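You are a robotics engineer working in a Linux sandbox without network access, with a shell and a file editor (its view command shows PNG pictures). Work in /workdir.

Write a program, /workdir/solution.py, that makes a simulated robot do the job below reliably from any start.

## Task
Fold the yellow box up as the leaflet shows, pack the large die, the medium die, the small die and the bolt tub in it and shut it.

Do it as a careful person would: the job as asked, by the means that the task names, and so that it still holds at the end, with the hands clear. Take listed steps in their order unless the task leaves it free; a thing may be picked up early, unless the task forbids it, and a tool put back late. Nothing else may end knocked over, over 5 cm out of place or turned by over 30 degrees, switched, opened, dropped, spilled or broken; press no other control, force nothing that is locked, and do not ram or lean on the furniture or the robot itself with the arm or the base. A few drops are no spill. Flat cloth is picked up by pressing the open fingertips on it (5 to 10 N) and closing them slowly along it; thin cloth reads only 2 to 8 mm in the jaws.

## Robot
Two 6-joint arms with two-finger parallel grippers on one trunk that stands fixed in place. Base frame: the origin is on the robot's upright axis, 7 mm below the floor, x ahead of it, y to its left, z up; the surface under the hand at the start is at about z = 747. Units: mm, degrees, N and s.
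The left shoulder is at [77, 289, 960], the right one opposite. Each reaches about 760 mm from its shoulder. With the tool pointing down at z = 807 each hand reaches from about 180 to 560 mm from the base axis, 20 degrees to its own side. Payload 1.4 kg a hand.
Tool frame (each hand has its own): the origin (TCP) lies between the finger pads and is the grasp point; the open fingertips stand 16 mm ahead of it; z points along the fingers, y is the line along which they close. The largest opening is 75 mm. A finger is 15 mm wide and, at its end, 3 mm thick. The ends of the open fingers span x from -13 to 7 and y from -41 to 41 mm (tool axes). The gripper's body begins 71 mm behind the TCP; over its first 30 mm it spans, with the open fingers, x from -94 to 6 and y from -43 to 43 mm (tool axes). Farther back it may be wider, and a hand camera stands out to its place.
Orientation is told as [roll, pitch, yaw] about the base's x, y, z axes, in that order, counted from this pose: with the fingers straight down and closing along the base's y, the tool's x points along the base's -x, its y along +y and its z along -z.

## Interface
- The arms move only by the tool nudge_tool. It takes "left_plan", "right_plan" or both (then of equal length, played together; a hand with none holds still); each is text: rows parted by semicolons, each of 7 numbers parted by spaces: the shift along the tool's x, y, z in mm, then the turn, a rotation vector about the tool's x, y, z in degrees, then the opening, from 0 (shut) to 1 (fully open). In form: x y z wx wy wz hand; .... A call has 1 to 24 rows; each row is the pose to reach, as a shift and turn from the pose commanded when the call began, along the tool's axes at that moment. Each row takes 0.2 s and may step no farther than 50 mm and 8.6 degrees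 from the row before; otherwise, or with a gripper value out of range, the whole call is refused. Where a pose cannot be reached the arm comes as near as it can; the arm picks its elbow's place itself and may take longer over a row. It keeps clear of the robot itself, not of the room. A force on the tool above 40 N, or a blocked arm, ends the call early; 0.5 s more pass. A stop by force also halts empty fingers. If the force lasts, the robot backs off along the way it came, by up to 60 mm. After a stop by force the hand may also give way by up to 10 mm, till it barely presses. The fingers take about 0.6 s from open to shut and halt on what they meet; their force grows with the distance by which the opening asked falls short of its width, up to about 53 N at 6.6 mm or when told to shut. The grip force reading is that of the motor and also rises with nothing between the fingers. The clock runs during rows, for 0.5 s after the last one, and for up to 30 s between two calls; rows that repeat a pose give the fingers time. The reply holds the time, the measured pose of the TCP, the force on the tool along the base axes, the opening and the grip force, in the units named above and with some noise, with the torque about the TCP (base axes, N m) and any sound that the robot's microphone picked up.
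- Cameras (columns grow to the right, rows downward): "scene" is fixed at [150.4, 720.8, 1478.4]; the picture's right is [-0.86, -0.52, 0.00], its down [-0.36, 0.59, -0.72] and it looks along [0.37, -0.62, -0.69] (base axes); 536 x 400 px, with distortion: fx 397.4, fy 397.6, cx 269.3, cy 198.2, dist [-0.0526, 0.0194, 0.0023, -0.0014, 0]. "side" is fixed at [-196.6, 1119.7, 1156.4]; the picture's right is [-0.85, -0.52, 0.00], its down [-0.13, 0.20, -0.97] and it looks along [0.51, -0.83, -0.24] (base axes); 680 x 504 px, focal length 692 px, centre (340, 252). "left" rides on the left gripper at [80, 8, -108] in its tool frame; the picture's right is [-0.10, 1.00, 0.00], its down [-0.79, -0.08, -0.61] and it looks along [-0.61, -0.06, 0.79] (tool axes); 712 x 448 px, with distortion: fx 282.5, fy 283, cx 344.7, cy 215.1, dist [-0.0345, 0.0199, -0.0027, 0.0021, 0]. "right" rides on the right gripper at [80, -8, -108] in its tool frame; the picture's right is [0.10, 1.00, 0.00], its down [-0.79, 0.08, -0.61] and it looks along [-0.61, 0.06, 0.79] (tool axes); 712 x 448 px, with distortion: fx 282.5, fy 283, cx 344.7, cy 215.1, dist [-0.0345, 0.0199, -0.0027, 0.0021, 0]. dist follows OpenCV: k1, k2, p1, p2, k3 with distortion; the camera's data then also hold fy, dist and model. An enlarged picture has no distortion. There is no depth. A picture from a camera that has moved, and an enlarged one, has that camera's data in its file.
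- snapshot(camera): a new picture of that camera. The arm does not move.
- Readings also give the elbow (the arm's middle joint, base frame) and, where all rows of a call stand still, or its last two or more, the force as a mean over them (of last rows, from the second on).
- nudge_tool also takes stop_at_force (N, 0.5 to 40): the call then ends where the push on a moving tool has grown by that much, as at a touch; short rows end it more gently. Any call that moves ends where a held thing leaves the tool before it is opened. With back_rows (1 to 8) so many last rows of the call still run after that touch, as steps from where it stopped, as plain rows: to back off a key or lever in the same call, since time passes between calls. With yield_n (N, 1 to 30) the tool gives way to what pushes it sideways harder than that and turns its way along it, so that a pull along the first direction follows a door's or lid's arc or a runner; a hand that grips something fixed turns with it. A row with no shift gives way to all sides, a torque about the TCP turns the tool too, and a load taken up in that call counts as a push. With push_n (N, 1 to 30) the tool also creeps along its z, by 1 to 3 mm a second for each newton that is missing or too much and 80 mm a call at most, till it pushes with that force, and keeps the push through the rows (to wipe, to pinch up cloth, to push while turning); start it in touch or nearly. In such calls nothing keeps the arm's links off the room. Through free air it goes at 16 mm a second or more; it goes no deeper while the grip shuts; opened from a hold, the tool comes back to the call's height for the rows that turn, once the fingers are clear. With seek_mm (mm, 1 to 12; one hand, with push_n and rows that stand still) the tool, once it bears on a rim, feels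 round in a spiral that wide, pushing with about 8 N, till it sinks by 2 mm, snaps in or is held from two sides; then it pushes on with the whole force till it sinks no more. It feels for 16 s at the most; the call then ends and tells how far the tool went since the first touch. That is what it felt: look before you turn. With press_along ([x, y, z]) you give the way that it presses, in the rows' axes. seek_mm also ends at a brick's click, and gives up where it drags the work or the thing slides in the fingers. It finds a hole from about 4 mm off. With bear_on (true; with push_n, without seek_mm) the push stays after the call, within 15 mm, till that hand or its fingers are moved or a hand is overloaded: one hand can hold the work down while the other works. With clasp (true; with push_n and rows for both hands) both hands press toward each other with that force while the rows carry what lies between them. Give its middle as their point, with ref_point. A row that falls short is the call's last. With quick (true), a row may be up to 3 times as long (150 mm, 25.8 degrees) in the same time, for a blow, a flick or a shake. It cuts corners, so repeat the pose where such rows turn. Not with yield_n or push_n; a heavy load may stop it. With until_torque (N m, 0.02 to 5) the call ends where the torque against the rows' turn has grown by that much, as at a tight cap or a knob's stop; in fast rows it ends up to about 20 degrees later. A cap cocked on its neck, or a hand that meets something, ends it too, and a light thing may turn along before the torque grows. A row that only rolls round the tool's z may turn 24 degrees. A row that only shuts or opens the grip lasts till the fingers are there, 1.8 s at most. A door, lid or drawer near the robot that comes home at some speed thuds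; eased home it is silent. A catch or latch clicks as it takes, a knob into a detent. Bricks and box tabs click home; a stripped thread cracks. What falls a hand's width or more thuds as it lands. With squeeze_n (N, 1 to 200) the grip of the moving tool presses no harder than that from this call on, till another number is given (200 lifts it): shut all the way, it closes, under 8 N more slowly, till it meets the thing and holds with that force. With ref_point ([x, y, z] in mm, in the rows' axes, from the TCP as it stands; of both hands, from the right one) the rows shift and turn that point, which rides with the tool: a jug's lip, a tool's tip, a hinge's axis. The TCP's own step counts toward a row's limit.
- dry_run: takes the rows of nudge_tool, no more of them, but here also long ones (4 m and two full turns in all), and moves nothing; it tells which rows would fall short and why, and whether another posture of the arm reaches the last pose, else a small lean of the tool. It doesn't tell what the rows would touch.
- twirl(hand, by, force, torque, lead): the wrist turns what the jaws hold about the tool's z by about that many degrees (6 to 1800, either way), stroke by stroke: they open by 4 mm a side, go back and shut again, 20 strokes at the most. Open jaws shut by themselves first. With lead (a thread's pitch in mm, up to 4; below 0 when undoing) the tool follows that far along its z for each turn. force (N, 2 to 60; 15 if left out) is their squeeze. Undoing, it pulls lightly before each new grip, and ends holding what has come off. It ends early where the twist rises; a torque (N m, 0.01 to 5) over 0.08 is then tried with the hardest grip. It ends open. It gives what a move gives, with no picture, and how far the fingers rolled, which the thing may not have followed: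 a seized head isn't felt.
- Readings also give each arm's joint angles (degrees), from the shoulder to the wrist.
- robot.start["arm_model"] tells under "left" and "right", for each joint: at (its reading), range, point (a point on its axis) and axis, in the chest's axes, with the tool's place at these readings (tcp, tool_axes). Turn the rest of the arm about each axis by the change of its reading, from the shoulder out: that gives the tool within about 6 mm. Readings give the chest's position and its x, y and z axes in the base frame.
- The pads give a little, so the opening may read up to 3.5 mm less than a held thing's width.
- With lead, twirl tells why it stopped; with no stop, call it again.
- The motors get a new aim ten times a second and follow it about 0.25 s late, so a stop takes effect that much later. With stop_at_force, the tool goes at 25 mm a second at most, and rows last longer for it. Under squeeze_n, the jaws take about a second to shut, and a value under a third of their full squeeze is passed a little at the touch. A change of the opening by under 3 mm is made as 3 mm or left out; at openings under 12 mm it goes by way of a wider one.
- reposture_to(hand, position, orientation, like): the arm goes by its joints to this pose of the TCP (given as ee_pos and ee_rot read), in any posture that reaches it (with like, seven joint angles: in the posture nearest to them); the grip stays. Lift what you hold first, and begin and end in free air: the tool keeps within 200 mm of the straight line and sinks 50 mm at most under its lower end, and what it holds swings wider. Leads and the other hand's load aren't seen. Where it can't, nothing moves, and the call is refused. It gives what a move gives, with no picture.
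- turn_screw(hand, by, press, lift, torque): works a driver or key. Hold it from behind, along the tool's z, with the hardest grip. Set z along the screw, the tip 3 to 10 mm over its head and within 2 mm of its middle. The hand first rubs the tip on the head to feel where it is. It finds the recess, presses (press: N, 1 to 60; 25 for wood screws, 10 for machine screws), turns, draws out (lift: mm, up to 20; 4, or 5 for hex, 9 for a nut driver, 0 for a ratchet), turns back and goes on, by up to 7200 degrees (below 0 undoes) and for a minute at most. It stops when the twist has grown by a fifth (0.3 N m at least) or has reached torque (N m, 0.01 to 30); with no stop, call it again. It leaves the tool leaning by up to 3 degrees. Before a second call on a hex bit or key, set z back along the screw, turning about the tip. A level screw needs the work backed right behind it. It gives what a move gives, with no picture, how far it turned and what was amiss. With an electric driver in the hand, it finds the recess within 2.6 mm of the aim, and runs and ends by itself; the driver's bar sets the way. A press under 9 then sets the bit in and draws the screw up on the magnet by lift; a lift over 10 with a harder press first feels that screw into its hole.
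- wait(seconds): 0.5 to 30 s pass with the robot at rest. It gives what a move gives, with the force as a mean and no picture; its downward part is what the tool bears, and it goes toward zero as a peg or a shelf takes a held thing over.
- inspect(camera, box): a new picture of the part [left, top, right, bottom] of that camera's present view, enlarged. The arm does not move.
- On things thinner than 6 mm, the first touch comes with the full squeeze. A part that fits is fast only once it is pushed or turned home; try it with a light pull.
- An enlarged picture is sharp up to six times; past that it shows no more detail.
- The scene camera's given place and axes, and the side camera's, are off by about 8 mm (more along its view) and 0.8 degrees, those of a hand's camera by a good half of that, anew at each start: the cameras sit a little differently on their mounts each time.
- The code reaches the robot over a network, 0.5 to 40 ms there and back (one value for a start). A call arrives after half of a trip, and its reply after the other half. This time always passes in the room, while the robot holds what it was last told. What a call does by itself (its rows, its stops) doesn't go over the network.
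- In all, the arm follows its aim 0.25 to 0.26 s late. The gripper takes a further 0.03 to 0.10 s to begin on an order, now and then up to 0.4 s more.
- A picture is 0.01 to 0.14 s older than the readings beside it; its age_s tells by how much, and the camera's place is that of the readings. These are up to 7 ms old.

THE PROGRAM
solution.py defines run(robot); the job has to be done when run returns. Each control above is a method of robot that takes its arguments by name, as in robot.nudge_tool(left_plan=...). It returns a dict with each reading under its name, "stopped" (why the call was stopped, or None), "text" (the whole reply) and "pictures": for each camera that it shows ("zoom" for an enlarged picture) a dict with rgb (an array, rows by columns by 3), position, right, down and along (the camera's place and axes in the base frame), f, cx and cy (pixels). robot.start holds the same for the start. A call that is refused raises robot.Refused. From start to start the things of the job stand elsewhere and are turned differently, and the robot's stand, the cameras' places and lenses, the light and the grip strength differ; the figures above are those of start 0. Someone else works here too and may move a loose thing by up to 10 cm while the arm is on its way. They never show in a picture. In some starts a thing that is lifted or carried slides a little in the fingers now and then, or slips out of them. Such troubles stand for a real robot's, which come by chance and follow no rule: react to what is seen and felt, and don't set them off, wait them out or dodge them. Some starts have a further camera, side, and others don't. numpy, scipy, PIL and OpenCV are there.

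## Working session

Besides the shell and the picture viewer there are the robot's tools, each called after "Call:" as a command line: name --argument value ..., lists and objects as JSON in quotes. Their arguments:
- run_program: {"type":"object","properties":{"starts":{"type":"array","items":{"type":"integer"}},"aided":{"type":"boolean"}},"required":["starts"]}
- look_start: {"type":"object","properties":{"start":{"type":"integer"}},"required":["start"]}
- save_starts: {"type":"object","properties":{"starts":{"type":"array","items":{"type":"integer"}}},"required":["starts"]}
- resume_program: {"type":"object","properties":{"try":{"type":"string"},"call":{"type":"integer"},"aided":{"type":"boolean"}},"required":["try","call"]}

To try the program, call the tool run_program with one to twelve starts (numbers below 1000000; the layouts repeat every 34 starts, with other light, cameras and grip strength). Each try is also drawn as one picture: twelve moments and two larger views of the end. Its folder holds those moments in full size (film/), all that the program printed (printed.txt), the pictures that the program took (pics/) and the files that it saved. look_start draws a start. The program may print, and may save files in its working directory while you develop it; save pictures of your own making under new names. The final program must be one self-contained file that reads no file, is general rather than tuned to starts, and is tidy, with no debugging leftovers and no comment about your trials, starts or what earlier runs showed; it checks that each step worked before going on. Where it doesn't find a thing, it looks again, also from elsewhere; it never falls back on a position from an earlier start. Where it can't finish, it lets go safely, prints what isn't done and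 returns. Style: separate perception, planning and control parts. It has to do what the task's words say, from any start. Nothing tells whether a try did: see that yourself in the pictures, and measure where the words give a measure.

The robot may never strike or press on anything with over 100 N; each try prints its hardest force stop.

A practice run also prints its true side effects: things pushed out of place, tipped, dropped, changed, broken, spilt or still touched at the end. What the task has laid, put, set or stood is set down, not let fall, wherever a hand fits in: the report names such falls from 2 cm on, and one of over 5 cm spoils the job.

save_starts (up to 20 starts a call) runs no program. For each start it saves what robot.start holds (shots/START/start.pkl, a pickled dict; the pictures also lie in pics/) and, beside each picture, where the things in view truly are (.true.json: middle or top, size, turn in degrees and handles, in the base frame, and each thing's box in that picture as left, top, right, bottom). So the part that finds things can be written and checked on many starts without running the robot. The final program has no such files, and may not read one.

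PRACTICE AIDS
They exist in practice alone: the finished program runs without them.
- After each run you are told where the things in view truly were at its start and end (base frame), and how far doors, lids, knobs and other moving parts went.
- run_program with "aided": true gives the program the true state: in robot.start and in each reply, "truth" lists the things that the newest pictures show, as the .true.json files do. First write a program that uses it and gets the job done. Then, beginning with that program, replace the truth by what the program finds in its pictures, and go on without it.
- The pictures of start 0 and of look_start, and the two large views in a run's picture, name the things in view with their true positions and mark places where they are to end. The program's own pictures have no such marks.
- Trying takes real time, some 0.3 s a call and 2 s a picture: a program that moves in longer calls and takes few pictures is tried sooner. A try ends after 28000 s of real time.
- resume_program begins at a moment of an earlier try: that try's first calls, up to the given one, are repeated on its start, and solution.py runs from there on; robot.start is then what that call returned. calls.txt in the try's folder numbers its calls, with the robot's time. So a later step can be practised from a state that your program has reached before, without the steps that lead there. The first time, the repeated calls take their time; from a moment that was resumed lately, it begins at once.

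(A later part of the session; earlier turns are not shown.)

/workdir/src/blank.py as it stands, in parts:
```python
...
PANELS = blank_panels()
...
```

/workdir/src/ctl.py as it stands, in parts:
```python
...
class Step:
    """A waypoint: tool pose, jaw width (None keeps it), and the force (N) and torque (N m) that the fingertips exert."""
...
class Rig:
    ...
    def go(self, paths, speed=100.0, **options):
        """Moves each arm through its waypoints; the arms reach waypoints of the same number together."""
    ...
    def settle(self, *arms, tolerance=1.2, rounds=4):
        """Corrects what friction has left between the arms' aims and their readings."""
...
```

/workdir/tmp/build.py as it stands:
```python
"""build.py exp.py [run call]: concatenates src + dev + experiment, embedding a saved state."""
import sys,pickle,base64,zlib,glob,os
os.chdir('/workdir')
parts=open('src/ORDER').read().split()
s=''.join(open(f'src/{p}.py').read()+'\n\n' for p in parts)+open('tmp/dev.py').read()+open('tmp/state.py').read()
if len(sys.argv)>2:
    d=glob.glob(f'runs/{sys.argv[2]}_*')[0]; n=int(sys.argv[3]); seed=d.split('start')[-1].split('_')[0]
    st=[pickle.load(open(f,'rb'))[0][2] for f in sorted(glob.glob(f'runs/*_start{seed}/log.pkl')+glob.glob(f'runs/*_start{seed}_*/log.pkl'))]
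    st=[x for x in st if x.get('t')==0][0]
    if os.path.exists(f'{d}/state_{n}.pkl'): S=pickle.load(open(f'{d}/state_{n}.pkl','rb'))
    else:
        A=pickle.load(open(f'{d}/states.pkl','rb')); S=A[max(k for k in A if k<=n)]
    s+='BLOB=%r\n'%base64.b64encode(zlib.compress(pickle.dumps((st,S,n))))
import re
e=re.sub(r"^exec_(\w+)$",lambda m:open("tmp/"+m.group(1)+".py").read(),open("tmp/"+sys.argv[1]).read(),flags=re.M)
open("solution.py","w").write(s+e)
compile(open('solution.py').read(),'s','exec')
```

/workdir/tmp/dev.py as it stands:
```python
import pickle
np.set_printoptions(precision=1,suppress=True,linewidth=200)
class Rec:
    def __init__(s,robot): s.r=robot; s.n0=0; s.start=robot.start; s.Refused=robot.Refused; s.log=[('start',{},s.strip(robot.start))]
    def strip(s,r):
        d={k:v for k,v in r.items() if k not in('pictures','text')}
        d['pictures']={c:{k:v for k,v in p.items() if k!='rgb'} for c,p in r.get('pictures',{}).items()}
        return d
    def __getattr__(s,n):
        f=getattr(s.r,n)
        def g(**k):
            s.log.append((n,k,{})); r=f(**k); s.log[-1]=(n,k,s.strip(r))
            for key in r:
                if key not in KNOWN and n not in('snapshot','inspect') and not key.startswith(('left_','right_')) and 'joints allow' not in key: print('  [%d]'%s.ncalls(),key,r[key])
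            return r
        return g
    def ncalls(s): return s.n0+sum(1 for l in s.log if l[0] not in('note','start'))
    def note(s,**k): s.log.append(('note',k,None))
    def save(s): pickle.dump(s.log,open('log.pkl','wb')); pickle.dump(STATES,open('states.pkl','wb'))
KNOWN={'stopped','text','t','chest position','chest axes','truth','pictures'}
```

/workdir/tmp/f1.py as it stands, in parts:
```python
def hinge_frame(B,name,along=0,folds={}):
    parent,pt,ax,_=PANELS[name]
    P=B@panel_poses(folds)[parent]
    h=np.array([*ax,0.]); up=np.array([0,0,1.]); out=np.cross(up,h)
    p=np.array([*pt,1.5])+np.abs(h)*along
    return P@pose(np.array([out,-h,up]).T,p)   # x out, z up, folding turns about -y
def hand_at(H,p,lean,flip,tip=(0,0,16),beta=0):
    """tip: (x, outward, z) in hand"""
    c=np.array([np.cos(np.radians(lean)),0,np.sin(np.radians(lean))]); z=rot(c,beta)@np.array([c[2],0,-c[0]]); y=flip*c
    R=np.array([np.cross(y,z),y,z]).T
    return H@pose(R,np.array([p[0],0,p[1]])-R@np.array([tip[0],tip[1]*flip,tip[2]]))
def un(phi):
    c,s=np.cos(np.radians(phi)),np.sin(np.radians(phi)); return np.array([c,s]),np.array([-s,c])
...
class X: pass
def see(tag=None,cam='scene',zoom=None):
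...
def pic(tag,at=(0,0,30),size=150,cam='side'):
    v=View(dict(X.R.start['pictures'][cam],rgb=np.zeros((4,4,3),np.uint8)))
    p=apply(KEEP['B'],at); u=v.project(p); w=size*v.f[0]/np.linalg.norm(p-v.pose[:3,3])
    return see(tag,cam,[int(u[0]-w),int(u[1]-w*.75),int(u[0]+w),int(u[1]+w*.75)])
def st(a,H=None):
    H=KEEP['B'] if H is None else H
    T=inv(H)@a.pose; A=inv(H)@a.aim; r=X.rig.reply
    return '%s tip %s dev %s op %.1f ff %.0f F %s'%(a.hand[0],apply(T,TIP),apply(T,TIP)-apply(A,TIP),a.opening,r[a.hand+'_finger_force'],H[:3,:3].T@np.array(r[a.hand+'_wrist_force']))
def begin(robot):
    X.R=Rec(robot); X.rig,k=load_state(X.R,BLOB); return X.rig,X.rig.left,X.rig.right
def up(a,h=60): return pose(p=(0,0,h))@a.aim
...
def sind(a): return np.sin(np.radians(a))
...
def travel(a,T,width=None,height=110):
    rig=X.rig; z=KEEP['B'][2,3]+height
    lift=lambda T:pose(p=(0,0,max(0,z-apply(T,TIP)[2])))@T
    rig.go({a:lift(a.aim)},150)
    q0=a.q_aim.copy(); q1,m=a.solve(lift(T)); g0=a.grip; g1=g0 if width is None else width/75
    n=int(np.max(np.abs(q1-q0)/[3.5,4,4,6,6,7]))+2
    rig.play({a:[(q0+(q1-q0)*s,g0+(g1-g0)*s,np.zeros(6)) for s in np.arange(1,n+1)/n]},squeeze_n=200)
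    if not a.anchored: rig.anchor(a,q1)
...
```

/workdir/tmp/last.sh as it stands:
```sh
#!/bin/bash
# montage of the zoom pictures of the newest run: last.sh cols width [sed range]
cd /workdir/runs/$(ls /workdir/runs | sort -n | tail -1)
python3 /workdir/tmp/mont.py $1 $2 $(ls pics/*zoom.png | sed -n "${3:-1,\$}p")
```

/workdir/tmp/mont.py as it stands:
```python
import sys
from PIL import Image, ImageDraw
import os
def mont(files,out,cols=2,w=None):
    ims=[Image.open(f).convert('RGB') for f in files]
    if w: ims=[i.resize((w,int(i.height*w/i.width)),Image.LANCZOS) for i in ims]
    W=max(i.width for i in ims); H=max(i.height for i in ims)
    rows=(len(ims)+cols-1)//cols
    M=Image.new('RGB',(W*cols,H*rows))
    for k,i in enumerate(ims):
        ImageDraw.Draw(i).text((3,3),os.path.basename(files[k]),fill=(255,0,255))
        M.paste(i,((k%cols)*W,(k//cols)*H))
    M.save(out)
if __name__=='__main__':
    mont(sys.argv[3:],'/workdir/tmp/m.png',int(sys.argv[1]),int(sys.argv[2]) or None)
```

View /workdir/tmp/m0.png

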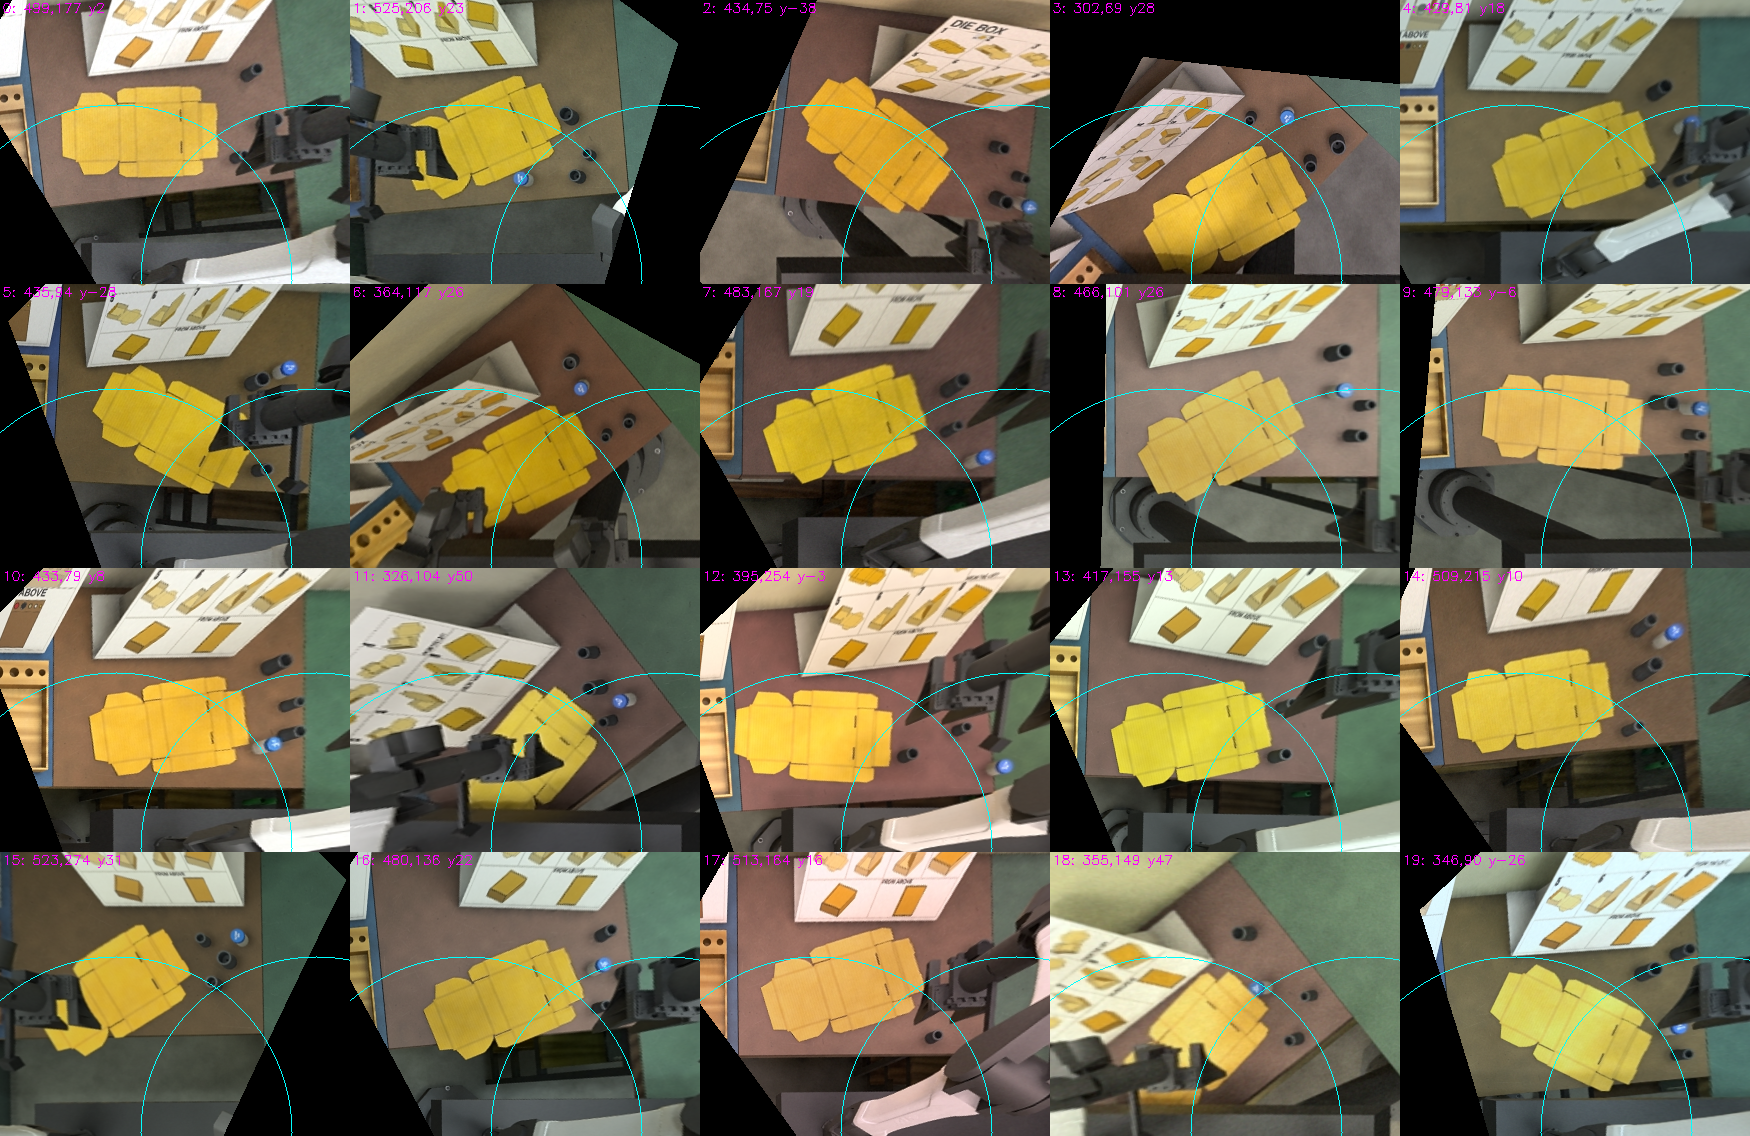

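View /workdir/tmp/m.png

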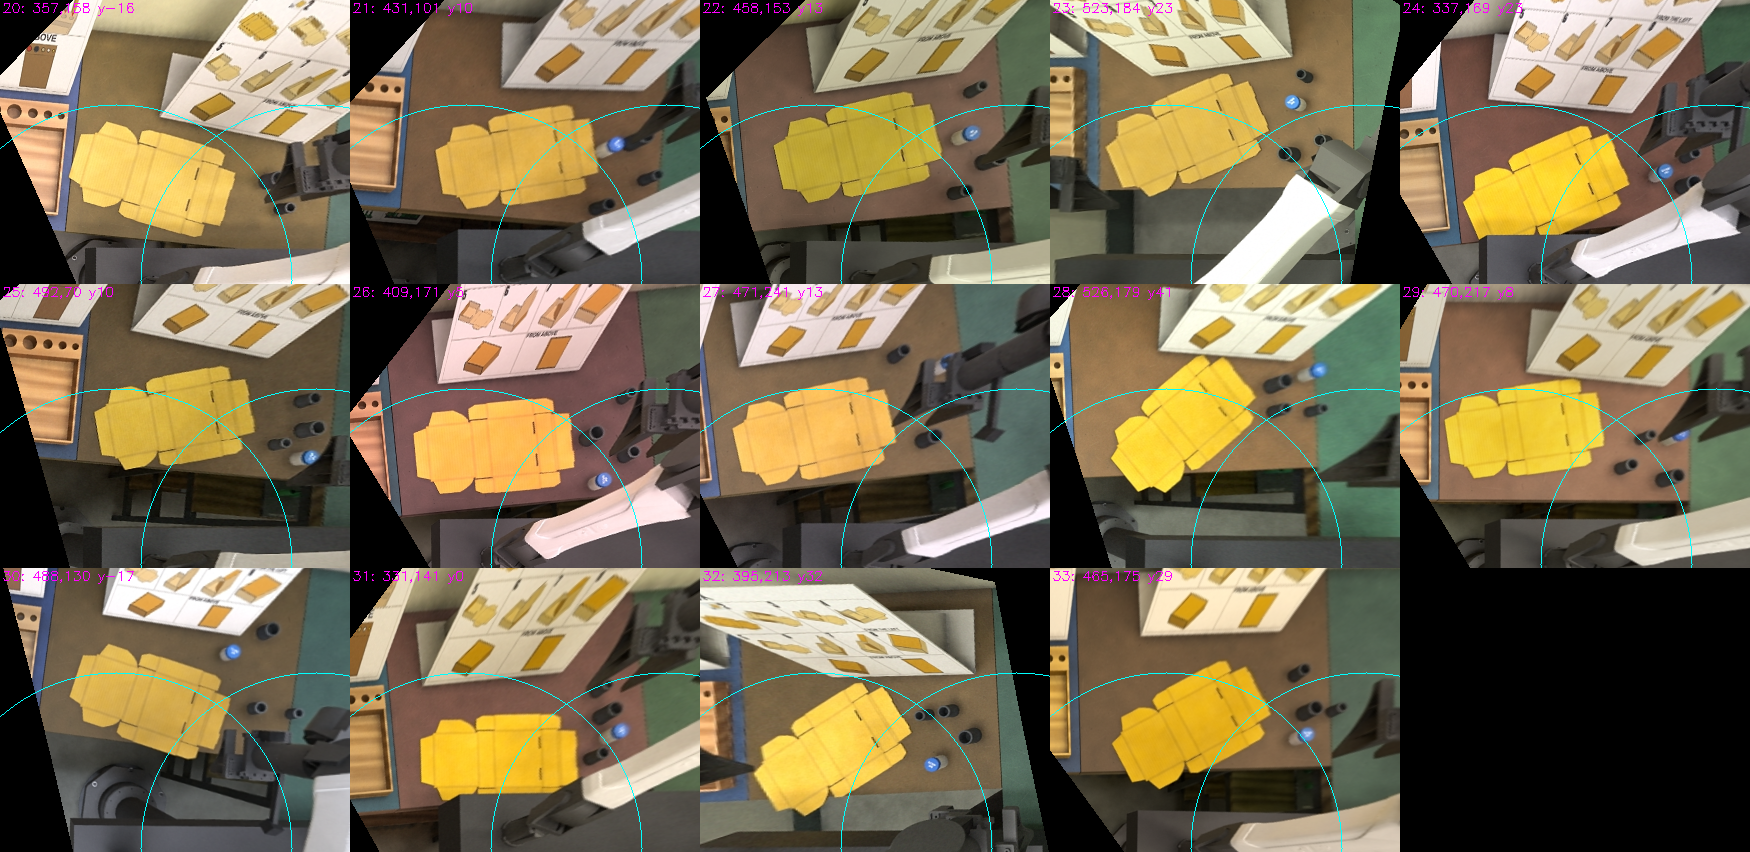

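```bash
cd /workdir/tmp; cat >> f1.py <<'E'

def fold_edge(a,name,L,along,f,goal,lean=-15,beta=0,w=75,r=None,push=14):
    rig=X.rig; H=hinge_frame(KEEP['B'],name,along); r=r or L-13
    def P(rad,phi,w=w,radial=0,down=0,tang=0,z=0,**k):
        u,n=un(phi); p=rad*u-1.5*n; F=-radial*u+tang*n
        return Step(hand_at(H,(p[0],p[1]+z+6*abs(sind(beta))),lean,f,(0,w/2,16),beta),w,force=H[:3,:3]@[F[0],0,F[1]-down],**k)
    travel(a,P(L+8,0).T,w)
    rig.go({a:P(L+8,0,z=9)},100); rig.settle(a,tolerance=2)
    rig.go({a:[P(L+8,0,z=-1.5),P(L+8,0,down=6,z=-1.5),P(L,0,radial=push,down=6,z=-1.5),P(L,0,radial=push,down=12,z=-1.5)]},25); print('  at edge',st(a,H))
    path=[P(L,0,radial=push,down=3),P(L,10,radial=push,tang=1),P(L,22,radial=push*.8,tang=2),P(L-4,38,radial=push*.3,tang=3),P(r,60,tang=4)]
    path+=[P(r,p,tang=3+p/40,w=w*np.clip((140-p)/50,0,1)) for p in np.linspace(60,goal,int((goal-60)/15)+2)[1:]]
    rig.go({a:path},50); pic('  folded '+st(a,H),at=(*PANELS[name][1],30))
    rig.go({a:[P(r,p,w=w*np.clip((140-p)/50,0,1)) for p in np.linspace(goal,goal*.55-15,5)[1:]]},80); rig.go({a:up(a,40)}); see('  done')
def roll_front(a,f,along=0):
    rig=X.rig; H=hinge_frame(KEEP['B'],'front',along); F=KEEP['F']
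    def point(fa,b,r): return 48.1*un(fa)[0]+6.8*un(fa+b/2)[0]+r*un(fa+b)[0]-1.5*un(fa+b)[1]
    def P(p,lean,w,force=(0,0),**k): return Step(hand_at(H,p,lean,f,(0,-w/2-1,16)),w,force=H[:3,:3]@[force[0],0,force[1]],**k)
    a0,b0=F['front'],F['top']+F['inner']; r=30
    show=lambda t:pic(t+' '+st(a,H),at=(0,-70,30),size=120)
    return H,point,P,show
E
cat > e13.py <<'E'
exec_f1
def run(robot):
    rig,L,a=begin(robot)
    try:
        B,F=see('start'); f=-1
        fold_edge(a,'top',53.1,0,f,100,lean=-15)
        pic('end',at=(0,-70,30),size=120)
    finally: X.R.save()
E
python3 build.py e13.py 046 233
```

```text
(no output)
```

Call:
resume_program --try "046_start10" --call 233 --aided true

```text
start 10: the program ran to its end; ended at 364 s after 12 calls; force stops 0; side effects: die box is still touched; picture: runs/048_start10/film.png
truly, at the start (base frame, mm): yellow box middle [433.0, 79.0, 733.0], turned 8.0 degrees; large die middle [606.0, -165.0, 748.0], turned -45.0 degrees; yellow box inside top [433.0, 81.0, 734.0], turned 8.0 degrees; medium die middle [403.0, -212.0, 746.0], turned 47.0 degrees; small die middle [490.0, -215.0, 745.0], turned 85.0 degrees; bolt tub middle [366.0, -135.0, 747.0], turned 47.0 degrees; yellow box left side middle [324.0, 64.0, 733.0], turned to 0.0 degrees (shut 90.0, open 0.0); yellow box left front ear middle [337.0, -32.0, 733.0], turned to -0.0 degrees (shut 90.0, open 0.0); yellow box left back ear middle [311.0, 159.0, 733.0], turned to 0.0 degrees (shut 90.0, open 0.0); yellow box front wall middle [446.0, -15.0, 733.0], turned to -0.0 degrees (shut 90.0, open 0.0); yellow box wall top middle [450.0, -43.0, 733.0], turned to -0.0 degrees (shut 90.0, open 0.0); yellow box back wall middle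 [420.0, 174.0, 733.0], turned to -0.0 degrees (shut 90.0, open 0.0); yellow box inner wall middle [454.0, -69.0, 733.0], turned to 0.0 degrees (shut 90.0, open 0.0); yellow box left lid wing middle [309.0, 253.0, 733.0], turned to 0.0 degrees (shut 90.0, open 0.0); yellow box lid middle [408.0, 264.0, 733.0], turned to -0.0 degrees (shut 90.0, open 0.0); yellow box right side middle [543.0, 94.0, 733.0], turned to 0.0 degrees (shut 90.0, open 0.0)
truly, at the end (base frame, mm): yellow box middle [339.0, 102.0, 733.0], turned 6.0 degrees; large die middle [606.0, -165.0, 748.0], turned -45.0 degrees; yellow box inside top [339.0, 104.0, 734.0], turned 6.0 degrees; medium die middle [403.0, -212.0, 746.0], turned 47.0 degrees; small die middle [490.0, -215.0, 745.0], turned 85.0 degrees; bolt tub middle [366.0, -135.0, 747.0], turned 47.0 degrees; yellow box back wall middle [329.0, 198.0, 733.0], turned to 0.0 degrees (shut 90.0, open 0.0); yellow box inner wall middle [355.0, -41.0, 751.0], turned to 15.4 degrees (shut 90.0, open 0.0); yellow box left back ear middle [259.0, 172.0, 764.0], turned to 68.4 degrees (shut 90.0, open 0.0); yellow box right back ear middle [402.0, 189.0, 764.0], turned to 65.3 degrees (shut 90.0, open 0.0); yellow box wall top middle [352.0, -20.0, 734.0], turned to 24.3 degrees (shut 90.0, open 0.0); yellow box front wall middle [349.0, 7.0, 733.0], turned to -0.0 degrees (shut 90.0, open 0.0); yellow box right front ear middle [418.0, 30.0, 764.0], turned to 64.3 degrees (shut 90.0, open 0.0); yellow box right side middle [434.0, 113.0, 755.0], turned to 69.4 degrees (shut 90.0, open 0.0); yellow box left side middle [244.0, 92.0, 755.0], turned to 68.6 degrees (shut 90.0, open 0.0); yellow box left front ear middle [278.0, 15.0, 765.0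], turned to 65.4 degrees (shut 90.0, open 0.0)
truly, parts that move: yellow box left side turns from 90 (shut) to 0 (open) degrees: 0 at the start, 0 to 68.6 on the way, 68.6 at the end; yellow box left front ear turns from 90 (shut) to 0 (open) degrees: -0 at the start, -0 to 65.4 on the way, 65.4 at the end; yellow box left back ear turns from 90 (shut) to 0 (open) degrees: 0 at the start, 0 to 68.4 on the way, 68.4 at the end; yellow box front wall turns from 90 (shut) to 0 (open) degrees: -0 at the start, -0 to 0.1 on the way, -0 at the end; yellow box wall top turns from 90 (shut) to 0 (open) degrees: -0 at the start, -0.2 to 60.7 on the way, 24.3 at the end; yellow box back wall turns from 90 (shut) to 0 (open) degrees: -0 at the start, -0 to -0 on the way, 0 at the end; yellow box inner wall turns from 90 (shut) to 0 (open) degrees: 0 at the start, 0 to 40.7 on the way, 15.4 at the end; yellow box left lid wing turns from 90 (shut) to 0 (open) degrees: 0 at the start, 0 to 0 on the way, 0 at the end
start #234 box 331 98 yaw 5.9 tilt 0 nfe=65 nbe=68 ns=69 fs=69 fbe=65 ffe=64
  at edge r tip [12.  -1.7  5.9] dev [-4.8 -1.7 -0.8] op 75.1 ff 1 F [11.3 -2.7 13.1]
  folded r tip [-36.7   0.4  57.8] dev [-2.2  0.4 10.3] op 59.9 ff 1 F [ 6.6 -4.2  5.8] #241 box 331 98 yaw 5.7 tilt 0 inner=41 top=61 nfe=65 nbe=68 ns=69 fs=69 fbe=65 ffe=64
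  done #244 box 331 98 yaw 5.7 tilt 0 inner=15 top=24 nfe=65 nbe=68 ns=69 fs=69 fbe=65 ffe=64
end #245 box 331 98 yaw 5.7 tilt 0 inner=15 top=24 nfe=65 nbe=68 ns=69 fs=69 fbe=65 ffe=64
```

```bash
cd /workdir/tmp; cat > e13.py <<'E'
exec_f1
def run(robot):
    rig,L,a=begin(robot)
    try:
        B,F=see('start'); f=-1
        H,point,P,show=roll_front(a,f); r=32; ln=-20
        rig.go({a:[P((102,60),ln,0),P((102,20),ln,0)]},80); rig.settle(a,tolerance=2)
        rig.go({a:[P((88,22),ln,0),P(point(0,80,r),ln,0,(-4,1)),P(point(20,70,r),ln,10,(-4,2)),P(point(45,60,r),ln,50,(-4,1))]},50); show('45')
        rig.go({a:[P(point(70,60,r),ln,75,(-4,-1)),P(point(88,60,r),ln,75,(-4,-3))]},50); show('88')
        rig.go({a:[P(point(88,90,r),ln,75,(-3,-6))]},50); show('88/90')
        rig.go({a:[P(point(88,90,r),ln,w,(-3,-6)) for w in (68,60,52,46,41)]},50); show('closed')
        rig.go({a:[P(point(90,110,r),-14,39,(0,-10)),P(point(90,130,r),-8,34,(0,-10))]},40); show('130')
    finally: X.R.save()
E
python3 build.py e13.py 048 245
```

```text
(no output)
```

Call:
resume_program --try "048_start10" --call 245 --aided true

```text
start 10: the program ran to its end; ended at 379 s after 15 calls; force stops 0; side effects: die box is still touched; die box front is still touched; picture: runs/049_start10/film.png
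truly, at the start (base frame, mm): yellow box middle [433.0, 79.0, 733.0], turned 8.0 degrees; large die middle [606.0, -165.0, 748.0], turned -45.0 degrees; yellow box inside top [433.0, 81.0, 734.0], turned 8.0 degrees; medium die middle [403.0, -212.0, 746.0], turned 47.0 degrees; small die middle [490.0, -215.0, 745.0], turned 85.0 degrees; bolt tub middle [366.0, -135.0, 747.0], turned 47.0 degrees; yellow box left side middle [324.0, 64.0, 733.0], turned to 0.0 degrees (shut 90.0, open 0.0); yellow box left front ear middle [337.0, -32.0, 733.0], turned to -0.0 degrees (shut 90.0, open 0.0); yellow box left back ear middle [311.0, 159.0, 733.0], turned to 0.0 degrees (shut 90.0, open 0.0); yellow box front wall middle [446.0, -15.0, 733.0], turned to -0.0 degrees (shut 90.0, open 0.0); yellow box wall top middle [450.0, -43.0, 733.0], turned to -0.0 degrees (shut 90.0, open 0.0); yellow box back wall middle [420.0, 174.0, 733.0], turned to -0.0 degrees (shut 90.0, open 0.0); yellow box inner wall middle [454.0, -69.0, 733.0], turned to 0.0 degrees (shut 90.0, open 0.0); yellow box left lid wing middle [309.0, 253.0, 733.0], turned to 0.0 degrees (shut 90.0, open 0.0); yellow box lid middle [408.0, 264.0, 733.0], turned to -0.0 degrees (shut 90.0, open 0.0); yellow box right side middle [543.0, 94.0, 733.0], turned to 0.0 degrees (shut 90.0, open 0.0)
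truly, at the end (base frame, mm): yellow box middle [339.0, 102.0, 733.0], turned 6.0 degrees; large die middle [606.0, -165.0, 748.0], turned -45.0 degrees; yellow box inside top [339.0, 104.0, 734.0], turned 6.0 degrees; medium die middle [403.0, -212.0, 746.0], turned 47.0 degrees; small die middle [490.0, -215.0, 745.0], turned 85.0 degrees; bolt tub middle [366.0, -135.0, 747.0], turned 47.0 degrees; yellow box front wall middle [349.0, 7.0, 733.0], turned to 0.5 degrees (shut 90.0, open 0.0); yellow box wall top middle [352.0, -20.0, 735.0], turned to 30.8 degrees (shut 90.0, open 0.0); yellow box inner wall middle [354.0, -38.0, 754.0], turned to 16.4 degrees (shut 90.0, open 0.0); yellow box left front ear middle [278.0, 15.0, 765.0], turned to 65.4 degrees (shut 90.0, open 0.0); yellow box back wall middle [329.0, 198.0, 733.0], turned to 0.0 degrees (shut 90.0, open 0.0); yellow box right front ear middle [418.0, 29.0, 764.0], turned to 64.3 degrees (shut 90.0, open 0.0); yellow box left back ear middle [259.0, 172.0, 764.0], turned to 68.4 degrees (shut 90.0, open 0.0); yellow box right back ear middle [402.0, 189.0, 764.0], turned to 65.3 degrees (shut 90.0, open 0.0); yellow box right side middle [434.0, 112.0, 755.0], turned to 69.4 degrees (shut 90.0, open 0.0); yellow box left side middle [244.0, 92.0, 755.0], turned to 68.6 degrees (shut 90.0, open 0.0)
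truly, parts that move: yellow box left side turns from 90 (shut) to 0 (open) degrees: 0 at the start, 0 to 68.6 on the way, 68.6 at the end; yellow box left front ear turns from 90 (shut) to 0 (open) degrees: -0 at the start, -0 to 65.4 on the way, 65.4 at the end; yellow box left back ear turns from 90 (shut) to 0 (open) degrees: 0 at the start, 0 to 68.4 on the way, 68.4 at the end; yellow box front wall turns from 90 (shut) to 0 (open) degrees: -0 at the start, -0 to 4.3 on the way, 0.5 at the end; yellow box wall top turns from 90 (shut) to 0 (open) degrees: -0 at the start, -0.2 to 60.7 on the way, 30.8 at the end; yellow box back wall turns from 90 (shut) to 0 (open) degrees: -0 at the start, -0 to -0 on the way, 0 at the end; yellow box inner wall turns from 90 (shut) to 0 (open) degrees: 0 at the start, 0 to 40.7 on the way, 16.4 at the end; yellow box left lid wing turns from 90 (shut) to 0 (open) degrees: 0 at the start, 0 to 0 on the way, 0 at the end
start #246 box 331 98 yaw 5.7 tilt 0 inner=15 top=24 nfe=65 nbe=68 ns=69 fs=69 fbe=65 ffe=64
45 r tip [41.1  2.8 66.1] dev [-12.2   2.8   3.1] op 50.0 ff 0 F [ 0.6 -0.5 -2.6] #252 box 331 98 yaw 5.7 tilt 0 inner=16 top=31 front=4 nfe=65 nbe=68 ns=69 fs=69 fbe=65 ffe=64
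88 r tip [-2.9 -2.7 55.7] dev [-11.2  -2.7  -3.5] op 74.7 ff 0 F [ 2.8 -5.1  1.7] #254 box 331 98 yaw 5.7 tilt 0 inner=16 top=31 front=4 nfe=65 nbe=68 ns=69 fs=69 fbe=65 ffe=64
88/90 r tip [ 1.4 -6.6 27.4] dev [  0.1  -6.6 -15. ] op 74.7 ff 0 F [ 3.5 -4.5  1.5] #256 box 331 98 yaw 5.7 tilt 0 inner=16 top=31 front=4 nfe=65 nbe=68 ns=69 fs=69 fbe=65 ffe=64
closed r tip [-11.   -9.5  31.9] dev [  3.7  -9.5 -16.4] op 41.4 ff 0 F [ 4.7 -5.4  1.3] #258 box 331 98 yaw 5.8 tilt 0 inner=16 top=31 front=4 nfe=65 nbe=68 ns=69 fs=69 fbe=65 ffe=64
130 r tip [ 10.  -17.4   2.4] dev [ 23.8 -17.4 -26.6] op 34.0 ff 0 F [ 5.  -5.2  2.9] #260 box 331 98 yaw 5.8 tilt 0 inner=16 top=31 nfe=65 nbe=68 ns=69 fs=69 fbe=65 ffe=64
```

```bash
cd /workdir/tmp; ./last.sh 3 500
```

```text
(no output)
```

View /workdir/tmp/m.png

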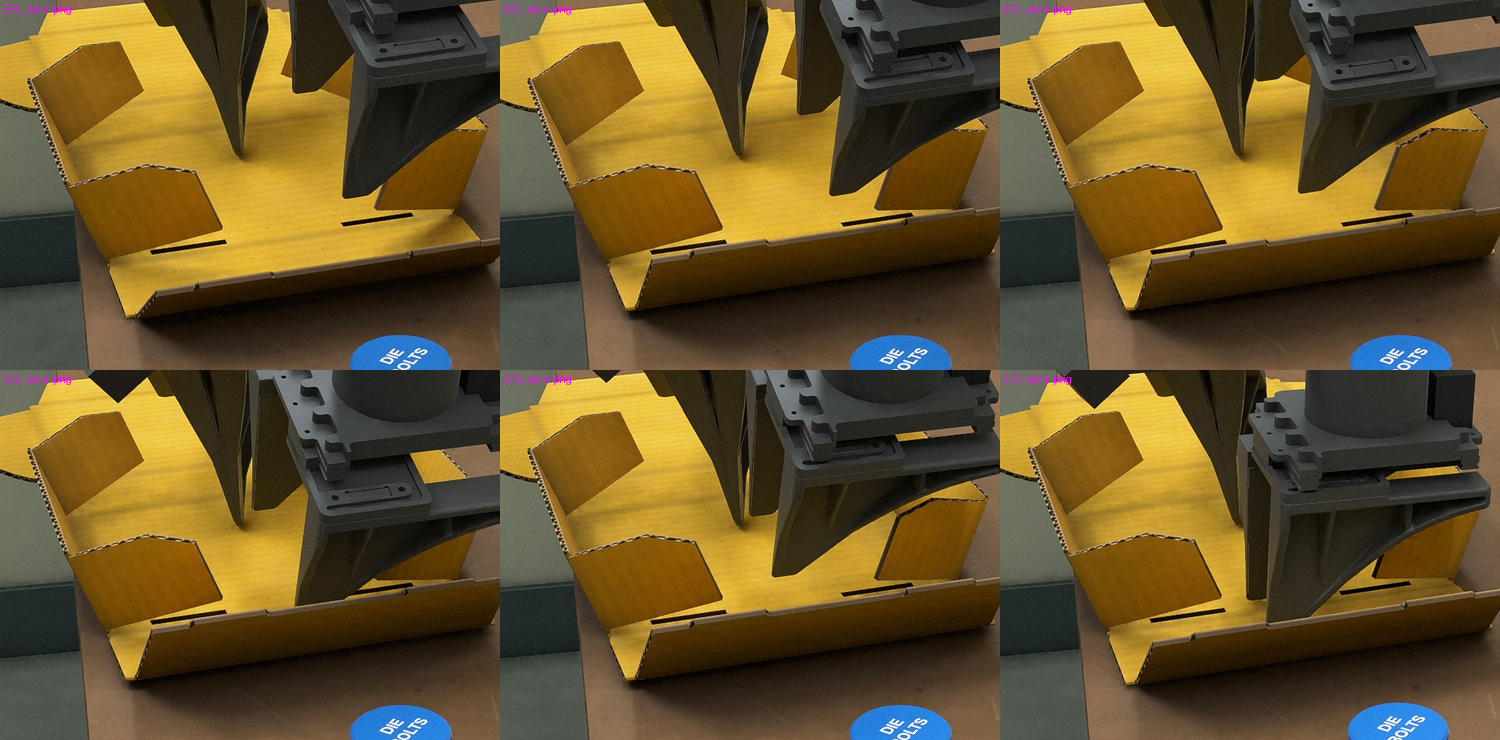

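```bash
cd /workdir/tmp; cat > e13.py <<'E'
exec_f1
def run(robot):
    rig,L,a=begin(robot)
    try:
        B,F=see('start'); f=-1
        H,point,P,show=roll_front(a,f,-8); r=38
        O=lambda p,lean,w,force=(0,0),**k:Step(hand_at(H,p,lean,f,(0,max(w,3)/2,16)),w,force=H[:3,:3]@[force[0],0,force[1]],**k)
        rig.go({a:[O((102,60),-10,50),O((102,18),-10,50)]},80); rig.settle(a,tolerance=2)
        rig.go({a:[O((90,18),-10,50),O((78,30),-10,30,(-2,0)),O(point(0,85,r),-5,12,(-2,0)),O(point(0,85,r),-5,6),O(point(0,85,r),-5,0),O(point(0,85,r),-5,0)]},50,squeeze_n=30); show('grip')
        rig.go({a:[O(point(fa,b,r),fa+b-90,0,(-fa/30,0)) for fa,b in ((20,65),(40,47),(60,30),(78,16),(90,8))]},50); show('up')
        rig.go({a:[O(point(fa,b,r),fa+b-90,w) for fa,b,w in ((70,15,0),(50,28,0),(48,28,10),(48,22,25))]},60); rig.go({a:up(a,35)},squeeze_n=200); show('free')
    finally: X.R.save()
E
python3 build.py e13.py 048 245
```

```text
(no output)
```

Call:
resume_program --try "048_start10" --call 245 --aided true

```text
start 10: the program ran to its end; ended at 380 s after 12 calls; force stops 0; side effects: die box is still touched; picture: runs/050_start10/film.png
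truly, at the start (base frame, mm): yellow box middle [433.0, 79.0, 733.0], turned 8.0 degrees; large die middle [606.0, -165.0, 748.0], turned -45.0 degrees; yellow box inside top [433.0, 81.0, 734.0], turned 8.0 degrees; medium die middle [403.0, -212.0, 746.0], turned 47.0 degrees; small die middle [490.0, -215.0, 745.0], turned 85.0 degrees; bolt tub middle [366.0, -135.0, 747.0], turned 47.0 degrees; yellow box left side middle [324.0, 64.0, 733.0], turned to 0.0 degrees (shut 90.0, open 0.0); yellow box left front ear middle [337.0, -32.0, 733.0], turned to -0.0 degrees (shut 90.0, open 0.0); yellow box left back ear middle [311.0, 159.0, 733.0], turned to 0.0 degrees (shut 90.0, open 0.0); yellow box front wall middle [446.0, -15.0, 733.0], turned to -0.0 degrees (shut 90.0, open 0.0); yellow box wall top middle [450.0, -43.0, 733.0], turned to -0.0 degrees (shut 90.0, open 0.0); yellow box back wall middle [420.0, 174.0, 733.0], turned to -0.0 degrees (shut 90.0, open 0.0); yellow box inner wall middle [454.0, -69.0, 733.0], turned to 0.0 degrees (shut 90.0, open 0.0); yellow box left lid wing middle [309.0, 253.0, 733.0], turned to 0.0 degrees (shut 90.0, open 0.0); yellow box lid middle [408.0, 264.0, 733.0], turned to -0.0 degrees (shut 90.0, open 0.0); yellow box right side middle [543.0, 94.0, 733.0], turned to 0.0 degrees (shut 90.0, open 0.0)
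truly, at the end (base frame, mm): yellow box middle [339.0, 102.0, 733.0], turned 6.0 degrees; large die middle [606.0, -165.0, 748.0], turned -45.0 degrees; yellow box inside top [339.0, 104.0, 734.0], turned 6.0 degrees; medium die middle [403.0, -212.0, 746.0], turned 47.0 degrees; small die middle [490.0, -215.0, 745.0], turned 85.0 degrees; bolt tub middle [366.0, -135.0, 747.0], turned 47.0 degrees; yellow box back wall middle [329.0, 197.0, 733.0], turned to 0.0 degrees (shut 90.0, open 0.0); yellow box inner wall middle [352.0, -15.0, 790.0], turned to 14.5 degrees (shut 90.0, open 0.0); yellow box left back ear middle [258.0, 172.0, 765.0], turned to 68.4 degrees (shut 90.0, open 0.0); yellow box right back ear middle [404.0, 189.0, 765.0], turned to 65.3 degrees (shut 90.0, open 0.0); yellow box wall top middle [351.0, -9.0, 764.0], turned to 27.5 degrees (shut 90.0, open 0.0); yellow box left side middle [244.0, 92.0, 755.0], turned to 66.3 degrees (shut 90.0, open 0.0); yellow box right side middle [435.0, 113.0, 755.0], turned to 65.4 degrees (shut 90.0, open 0.0); yellow box front wall middle [349.0, 12.0, 747.0], turned to 36.3 degrees (shut 90.0, open 0.0); yellow box left front ear middle [276.0, 15.0, 765.0], turned to 65.5 degrees (shut 90.0, open 0.0); yellow box right front ear middle [420.0, 30.0, 765.0], turned to 64.3 degrees (shut 90.0, open 0.0)
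truly, parts that move: yellow box left side turns from 90 (shut) to 0 (open) degrees: 0 at the start, 0 to 68.6 on the way, 66.3 at the end; yellow box left front ear turns from 90 (shut) to 0 (open) degrees: -0 at the start, -0 to 83.2 on the way, 65.5 at the end; yellow box left back ear turns from 90 (shut) to 0 (open) degrees: 0 at the start, 0 to 68.4 on the way, 68.4 at the end; yellow box front wall turns from 90 (shut) to 0 (open) degrees: -0 at the start, -0 to 76 on the way, 36.3 at the end; yellow box wall top turns from 90 (shut) to 0 (open) degrees: -0 at the start, -0 to 49 on the way, 27.5 at the end; yellow box back wall turns from 90 (shut) to 0 (open) degrees: -0 at the start, -0 to -0 on the way, 0 at the end; yellow box inner wall turns from 90 (shut) to 0 (open) degrees: 0 at the start, 0 to 29.6 on the way, 14.5 at the end; yellow box left lid wing turns from 90 (shut) to 0 (open) degrees: 0 at the start, 0 to 0 on the way, 0 at the end
start #246 box 331 98 yaw 5.7 tilt 0 inner=15 top=24 nfe=65 nbe=68 ns=69 fs=69 fbe=65 ffe=64
grip r tip [56.4  1.7 42.9] dev [-0.   1.7  0.5] op 1.9 ff 51 F [-2.4  0.4  0.5] #252 box 331 98 yaw 5.7 tilt 0 inner=30 top=49 front=6 nfe=65 nbe=68 ns=69 fs=69 fbe=65 ffe=64
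up r tip [ 1.9  0.9 85.7] dev [ 7.7  0.9 -6.8] op 2.2 ff 29 F [ 8.  -4.3 -3. ] #254 box 331 98 yaw 5.8 tilt 0 inner=7 top=19 front=76 nfe=83 nbe=68 ns=66 fs=65 fbe=65 ffe=83
free r tip [ 39.1  -0.8 115.3] dev [ 0.8 -0.8 -0.7] op 24.8 ff 0 F [-0.3 -0.7 -2.1] #257 box 331 98 yaw 5.6 tilt 0 inner=14 top=28 front=36 nfe=66 nbe=68 ns=66 fs=65 fbe=65 ffe=64
```

```bash
cd /workdir/tmp; cat > e13.py <<'E'
exec_f1
def run(robot):
    rig,L,a=begin(robot)
    try:
        B,F=see('start'); f=-1
        H,point,P,show=roll_front(a,f,-8); r=35; ln=-30
        p=point(36,42,r-8)+[12,0]
        rig.go({a:[P(p+[0,50],ln,60),P(p,ln,60)]},80); rig.settle(a,tolerance=2)
        rig.go({a:[P(point(50,65,r),ln,75,(-2,0)),P(point(55,90,r),ln,75,(-2,-2)),P(point(58,108,r),ln,70,(-1,-4))]},50); show('58/108')
        rig.go({a:[P(point(60,108,r),ln,w,(-1,-4)) for w in (62,54,47)]+[P(point(75,100,r),ln,45,(-3,-5)),P(point(90,95,r),ln,48,(-5,-6))]},50); show('90/95')
        rig.go({a:[P(point(90,115,r),-18,44,(-6,-8)),P(point(90,135,r),-8,36,(-6,-8))]},40); show('135')
    finally: X.R.save()
E
python3 build.py e13.py 050 257
```

```text
(no output)
```

Call:
resume_program --try "050_start10" --call 257 --aided true

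```text
start 10: the program ran to its end; ended at 392 s after 10 calls; force stops 0; side effects: die box is still touched; die box front is still touched; die box inner is still touched; picture: runs/051_start10/film.png
truly, at the start (base frame, mm): yellow box middle [433.0, 79.0, 733.0], turned 8.0 degrees; large die middle [606.0, -165.0, 748.0], turned -45.0 degrees; yellow box inside top [433.0, 81.0, 734.0], turned 8.0 degrees; medium die middle [403.0, -212.0, 746.0], turned 47.0 degrees; small die middle [490.0, -215.0, 745.0], turned 85.0 degrees; bolt tub middle [366.0, -135.0, 747.0], turned 47.0 degrees; yellow box left side middle [324.0, 64.0, 733.0], turned to 0.0 degrees (shut 90.0, open 0.0); yellow box left front ear middle [337.0, -32.0, 733.0], turned to -0.0 degrees (shut 90.0, open 0.0); yellow box left back ear middle [311.0, 159.0, 733.0], turned to 0.0 degrees (shut 90.0, open 0.0); yellow box front wall middle [446.0, -15.0, 733.0], turned to -0.0 degrees (shut 90.0, open 0.0); yellow box wall top middle [450.0, -43.0, 733.0], turned to -0.0 degrees (shut 90.0, open 0.0); yellow box back wall middle [420.0, 174.0, 733.0], turned to -0.0 degrees (shut 90.0, open 0.0); yellow box inner wall middle [454.0, -69.0, 733.0], turned to 0.0 degrees (shut 90.0, open 0.0); yellow box left lid wing middle [309.0, 253.0, 733.0], turned to 0.0 degrees (shut 90.0, open 0.0); yellow box lid middle [408.0, 264.0, 733.0], turned to -0.0 degrees (shut 90.0, open 0.0); yellow box right side middle [543.0, 94.0, 733.0], turned to 0.0 degrees (shut 90.0, open 0.0)
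truly, at the end (base frame, mm): yellow box middle [339.0, 102.0, 733.0], turned 6.0 degrees; large die middle [606.0, -165.0, 748.0], turned -45.0 degrees; yellow box inside top [339.0, 104.0, 734.0], turned 6.0 degrees; medium die middle [403.0, -212.0, 746.0], turned 47.0 degrees; small die middle [490.0, -215.0, 745.0], turned 85.0 degrees; bolt tub middle [366.0, -135.0, 747.0], turned 47.0 degrees; yellow box wall top middle [346.0, 39.0, 783.0], turned to 49.7 degrees (shut 90.0, open 0.0); yellow box inner wall middle [343.0, 65.0, 785.0], turned to 33.6 degrees (shut 90.0, open 0.0); yellow box front wall middle [347.0, 33.0, 757.0], turned to 95.6 degrees (shut 90.0, open 0.0); yellow box back wall middle [329.0, 197.0, 733.0], turned to 0.0 degrees (shut 90.0, open 0.0); yellow box left front ear middle [275.0, 47.0, 760.0], turned to 133.3 degrees (shut 90.0, open 0.0); yellow box left back ear middle [265.0, 173.0, 761.0], turned to 68.4 degrees (shut 90.0, open 0.0); yellow box right back ear middle [397.0, 188.0, 761.0], turned to 65.3 degrees (shut 90.0, open 0.0); yellow box right front ear middle [414.0, 62.0, 760.0], turned to 133.6 degrees (shut 90.0, open 0.0); yellow box right side middle [430.0, 112.0, 756.0], turned to 79.7 degrees (shut 90.0, open 0.0); yellow box left side middle [249.0, 92.0, 756.0], turned to 79.7 degrees (shut 90.0, open 0.0)
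truly, parts that move: yellow box left side turns from 90 (shut) to 0 (open) degrees: 0 at the start, 0 to 79.7 on the way, 79.7 at the end; yellow box left front ear turns from 90 (shut) to 0 (open) degrees: -0 at the start, -0 to 133.3 on the way, 133.3 at the end; yellow box left back ear turns from 90 (shut) to 0 (open) degrees: 0 at the start, 0 to 68.4 on the way, 68.4 at the end; yellow box front wall turns from 90 (shut) to 0 (open) degrees: -0 at the start, -0 to 95.8 on the way, 95.6 at the end; yellow box wall top turns from 90 (shut) to 0 (open) degrees: -0 at the start, -0 to 55 on the way, 49.7 at the end; yellow box back wall turns from 90 (shut) to 0 (open) degrees: -0 at the start, -0 to -0 on the way, 0 at the end; yellow box inner wall turns from 90 (shut) to 0 (open) degrees: 0 at the start, 0 to 33.6 on the way, 33.6 at the end; yellow box left lid wing turns from 90 (shut) to 0 (open) degrees: 0 at the start, 0 to 0 on the way, 0 at the end
start #258 box 331 98 yaw 5.6 tilt 0 inner=14 top=28 front=36 nfe=66 nbe=68 ns=66 fs=65 fbe=65 ffe=64
58/108 r tip [18.7 -0.3 44.1] dev [-1.8 -0.3  5.1] op 70.3 ff 1 F [ 3.9 -4.4  7.8] #263 box 331 98 yaw 5.6 tilt 0 inner=29 top=55 front=70 nfe=94 nbe=68 ns=68 fs=68 fbe=65 ffe=94
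90/95 r tip [-22.9   0.3  40.4] dev [-4.5  0.3  1.8] op 47.7 ff 0 F [ 8.3 -4.6  8. ] #265 box 331 98 yaw 5.6 tilt 0 inner=28 top=53 front=96 nfe=133 nbe=68 ns=80 fs=80 fbe=65 ffe=134
135 r tip [-24.8   0.3  46.6] dev [-11.5   0.3  22.2] op 38.9 ff 16 F [ 9.6 -4.  16.8] #267 box 331 98 yaw 5.6 tilt 0 inner=34 top=50 front=96 nfe=133 nbe=68 ns=80 fs=80 fbe=65 ffe=134
```

```bash
cd /workdir/tmp; sed -i 's/| sed -n .*/| tail -n $3)/' last.sh; ./last.sh 3 500 3
```

```text
(no output)
```

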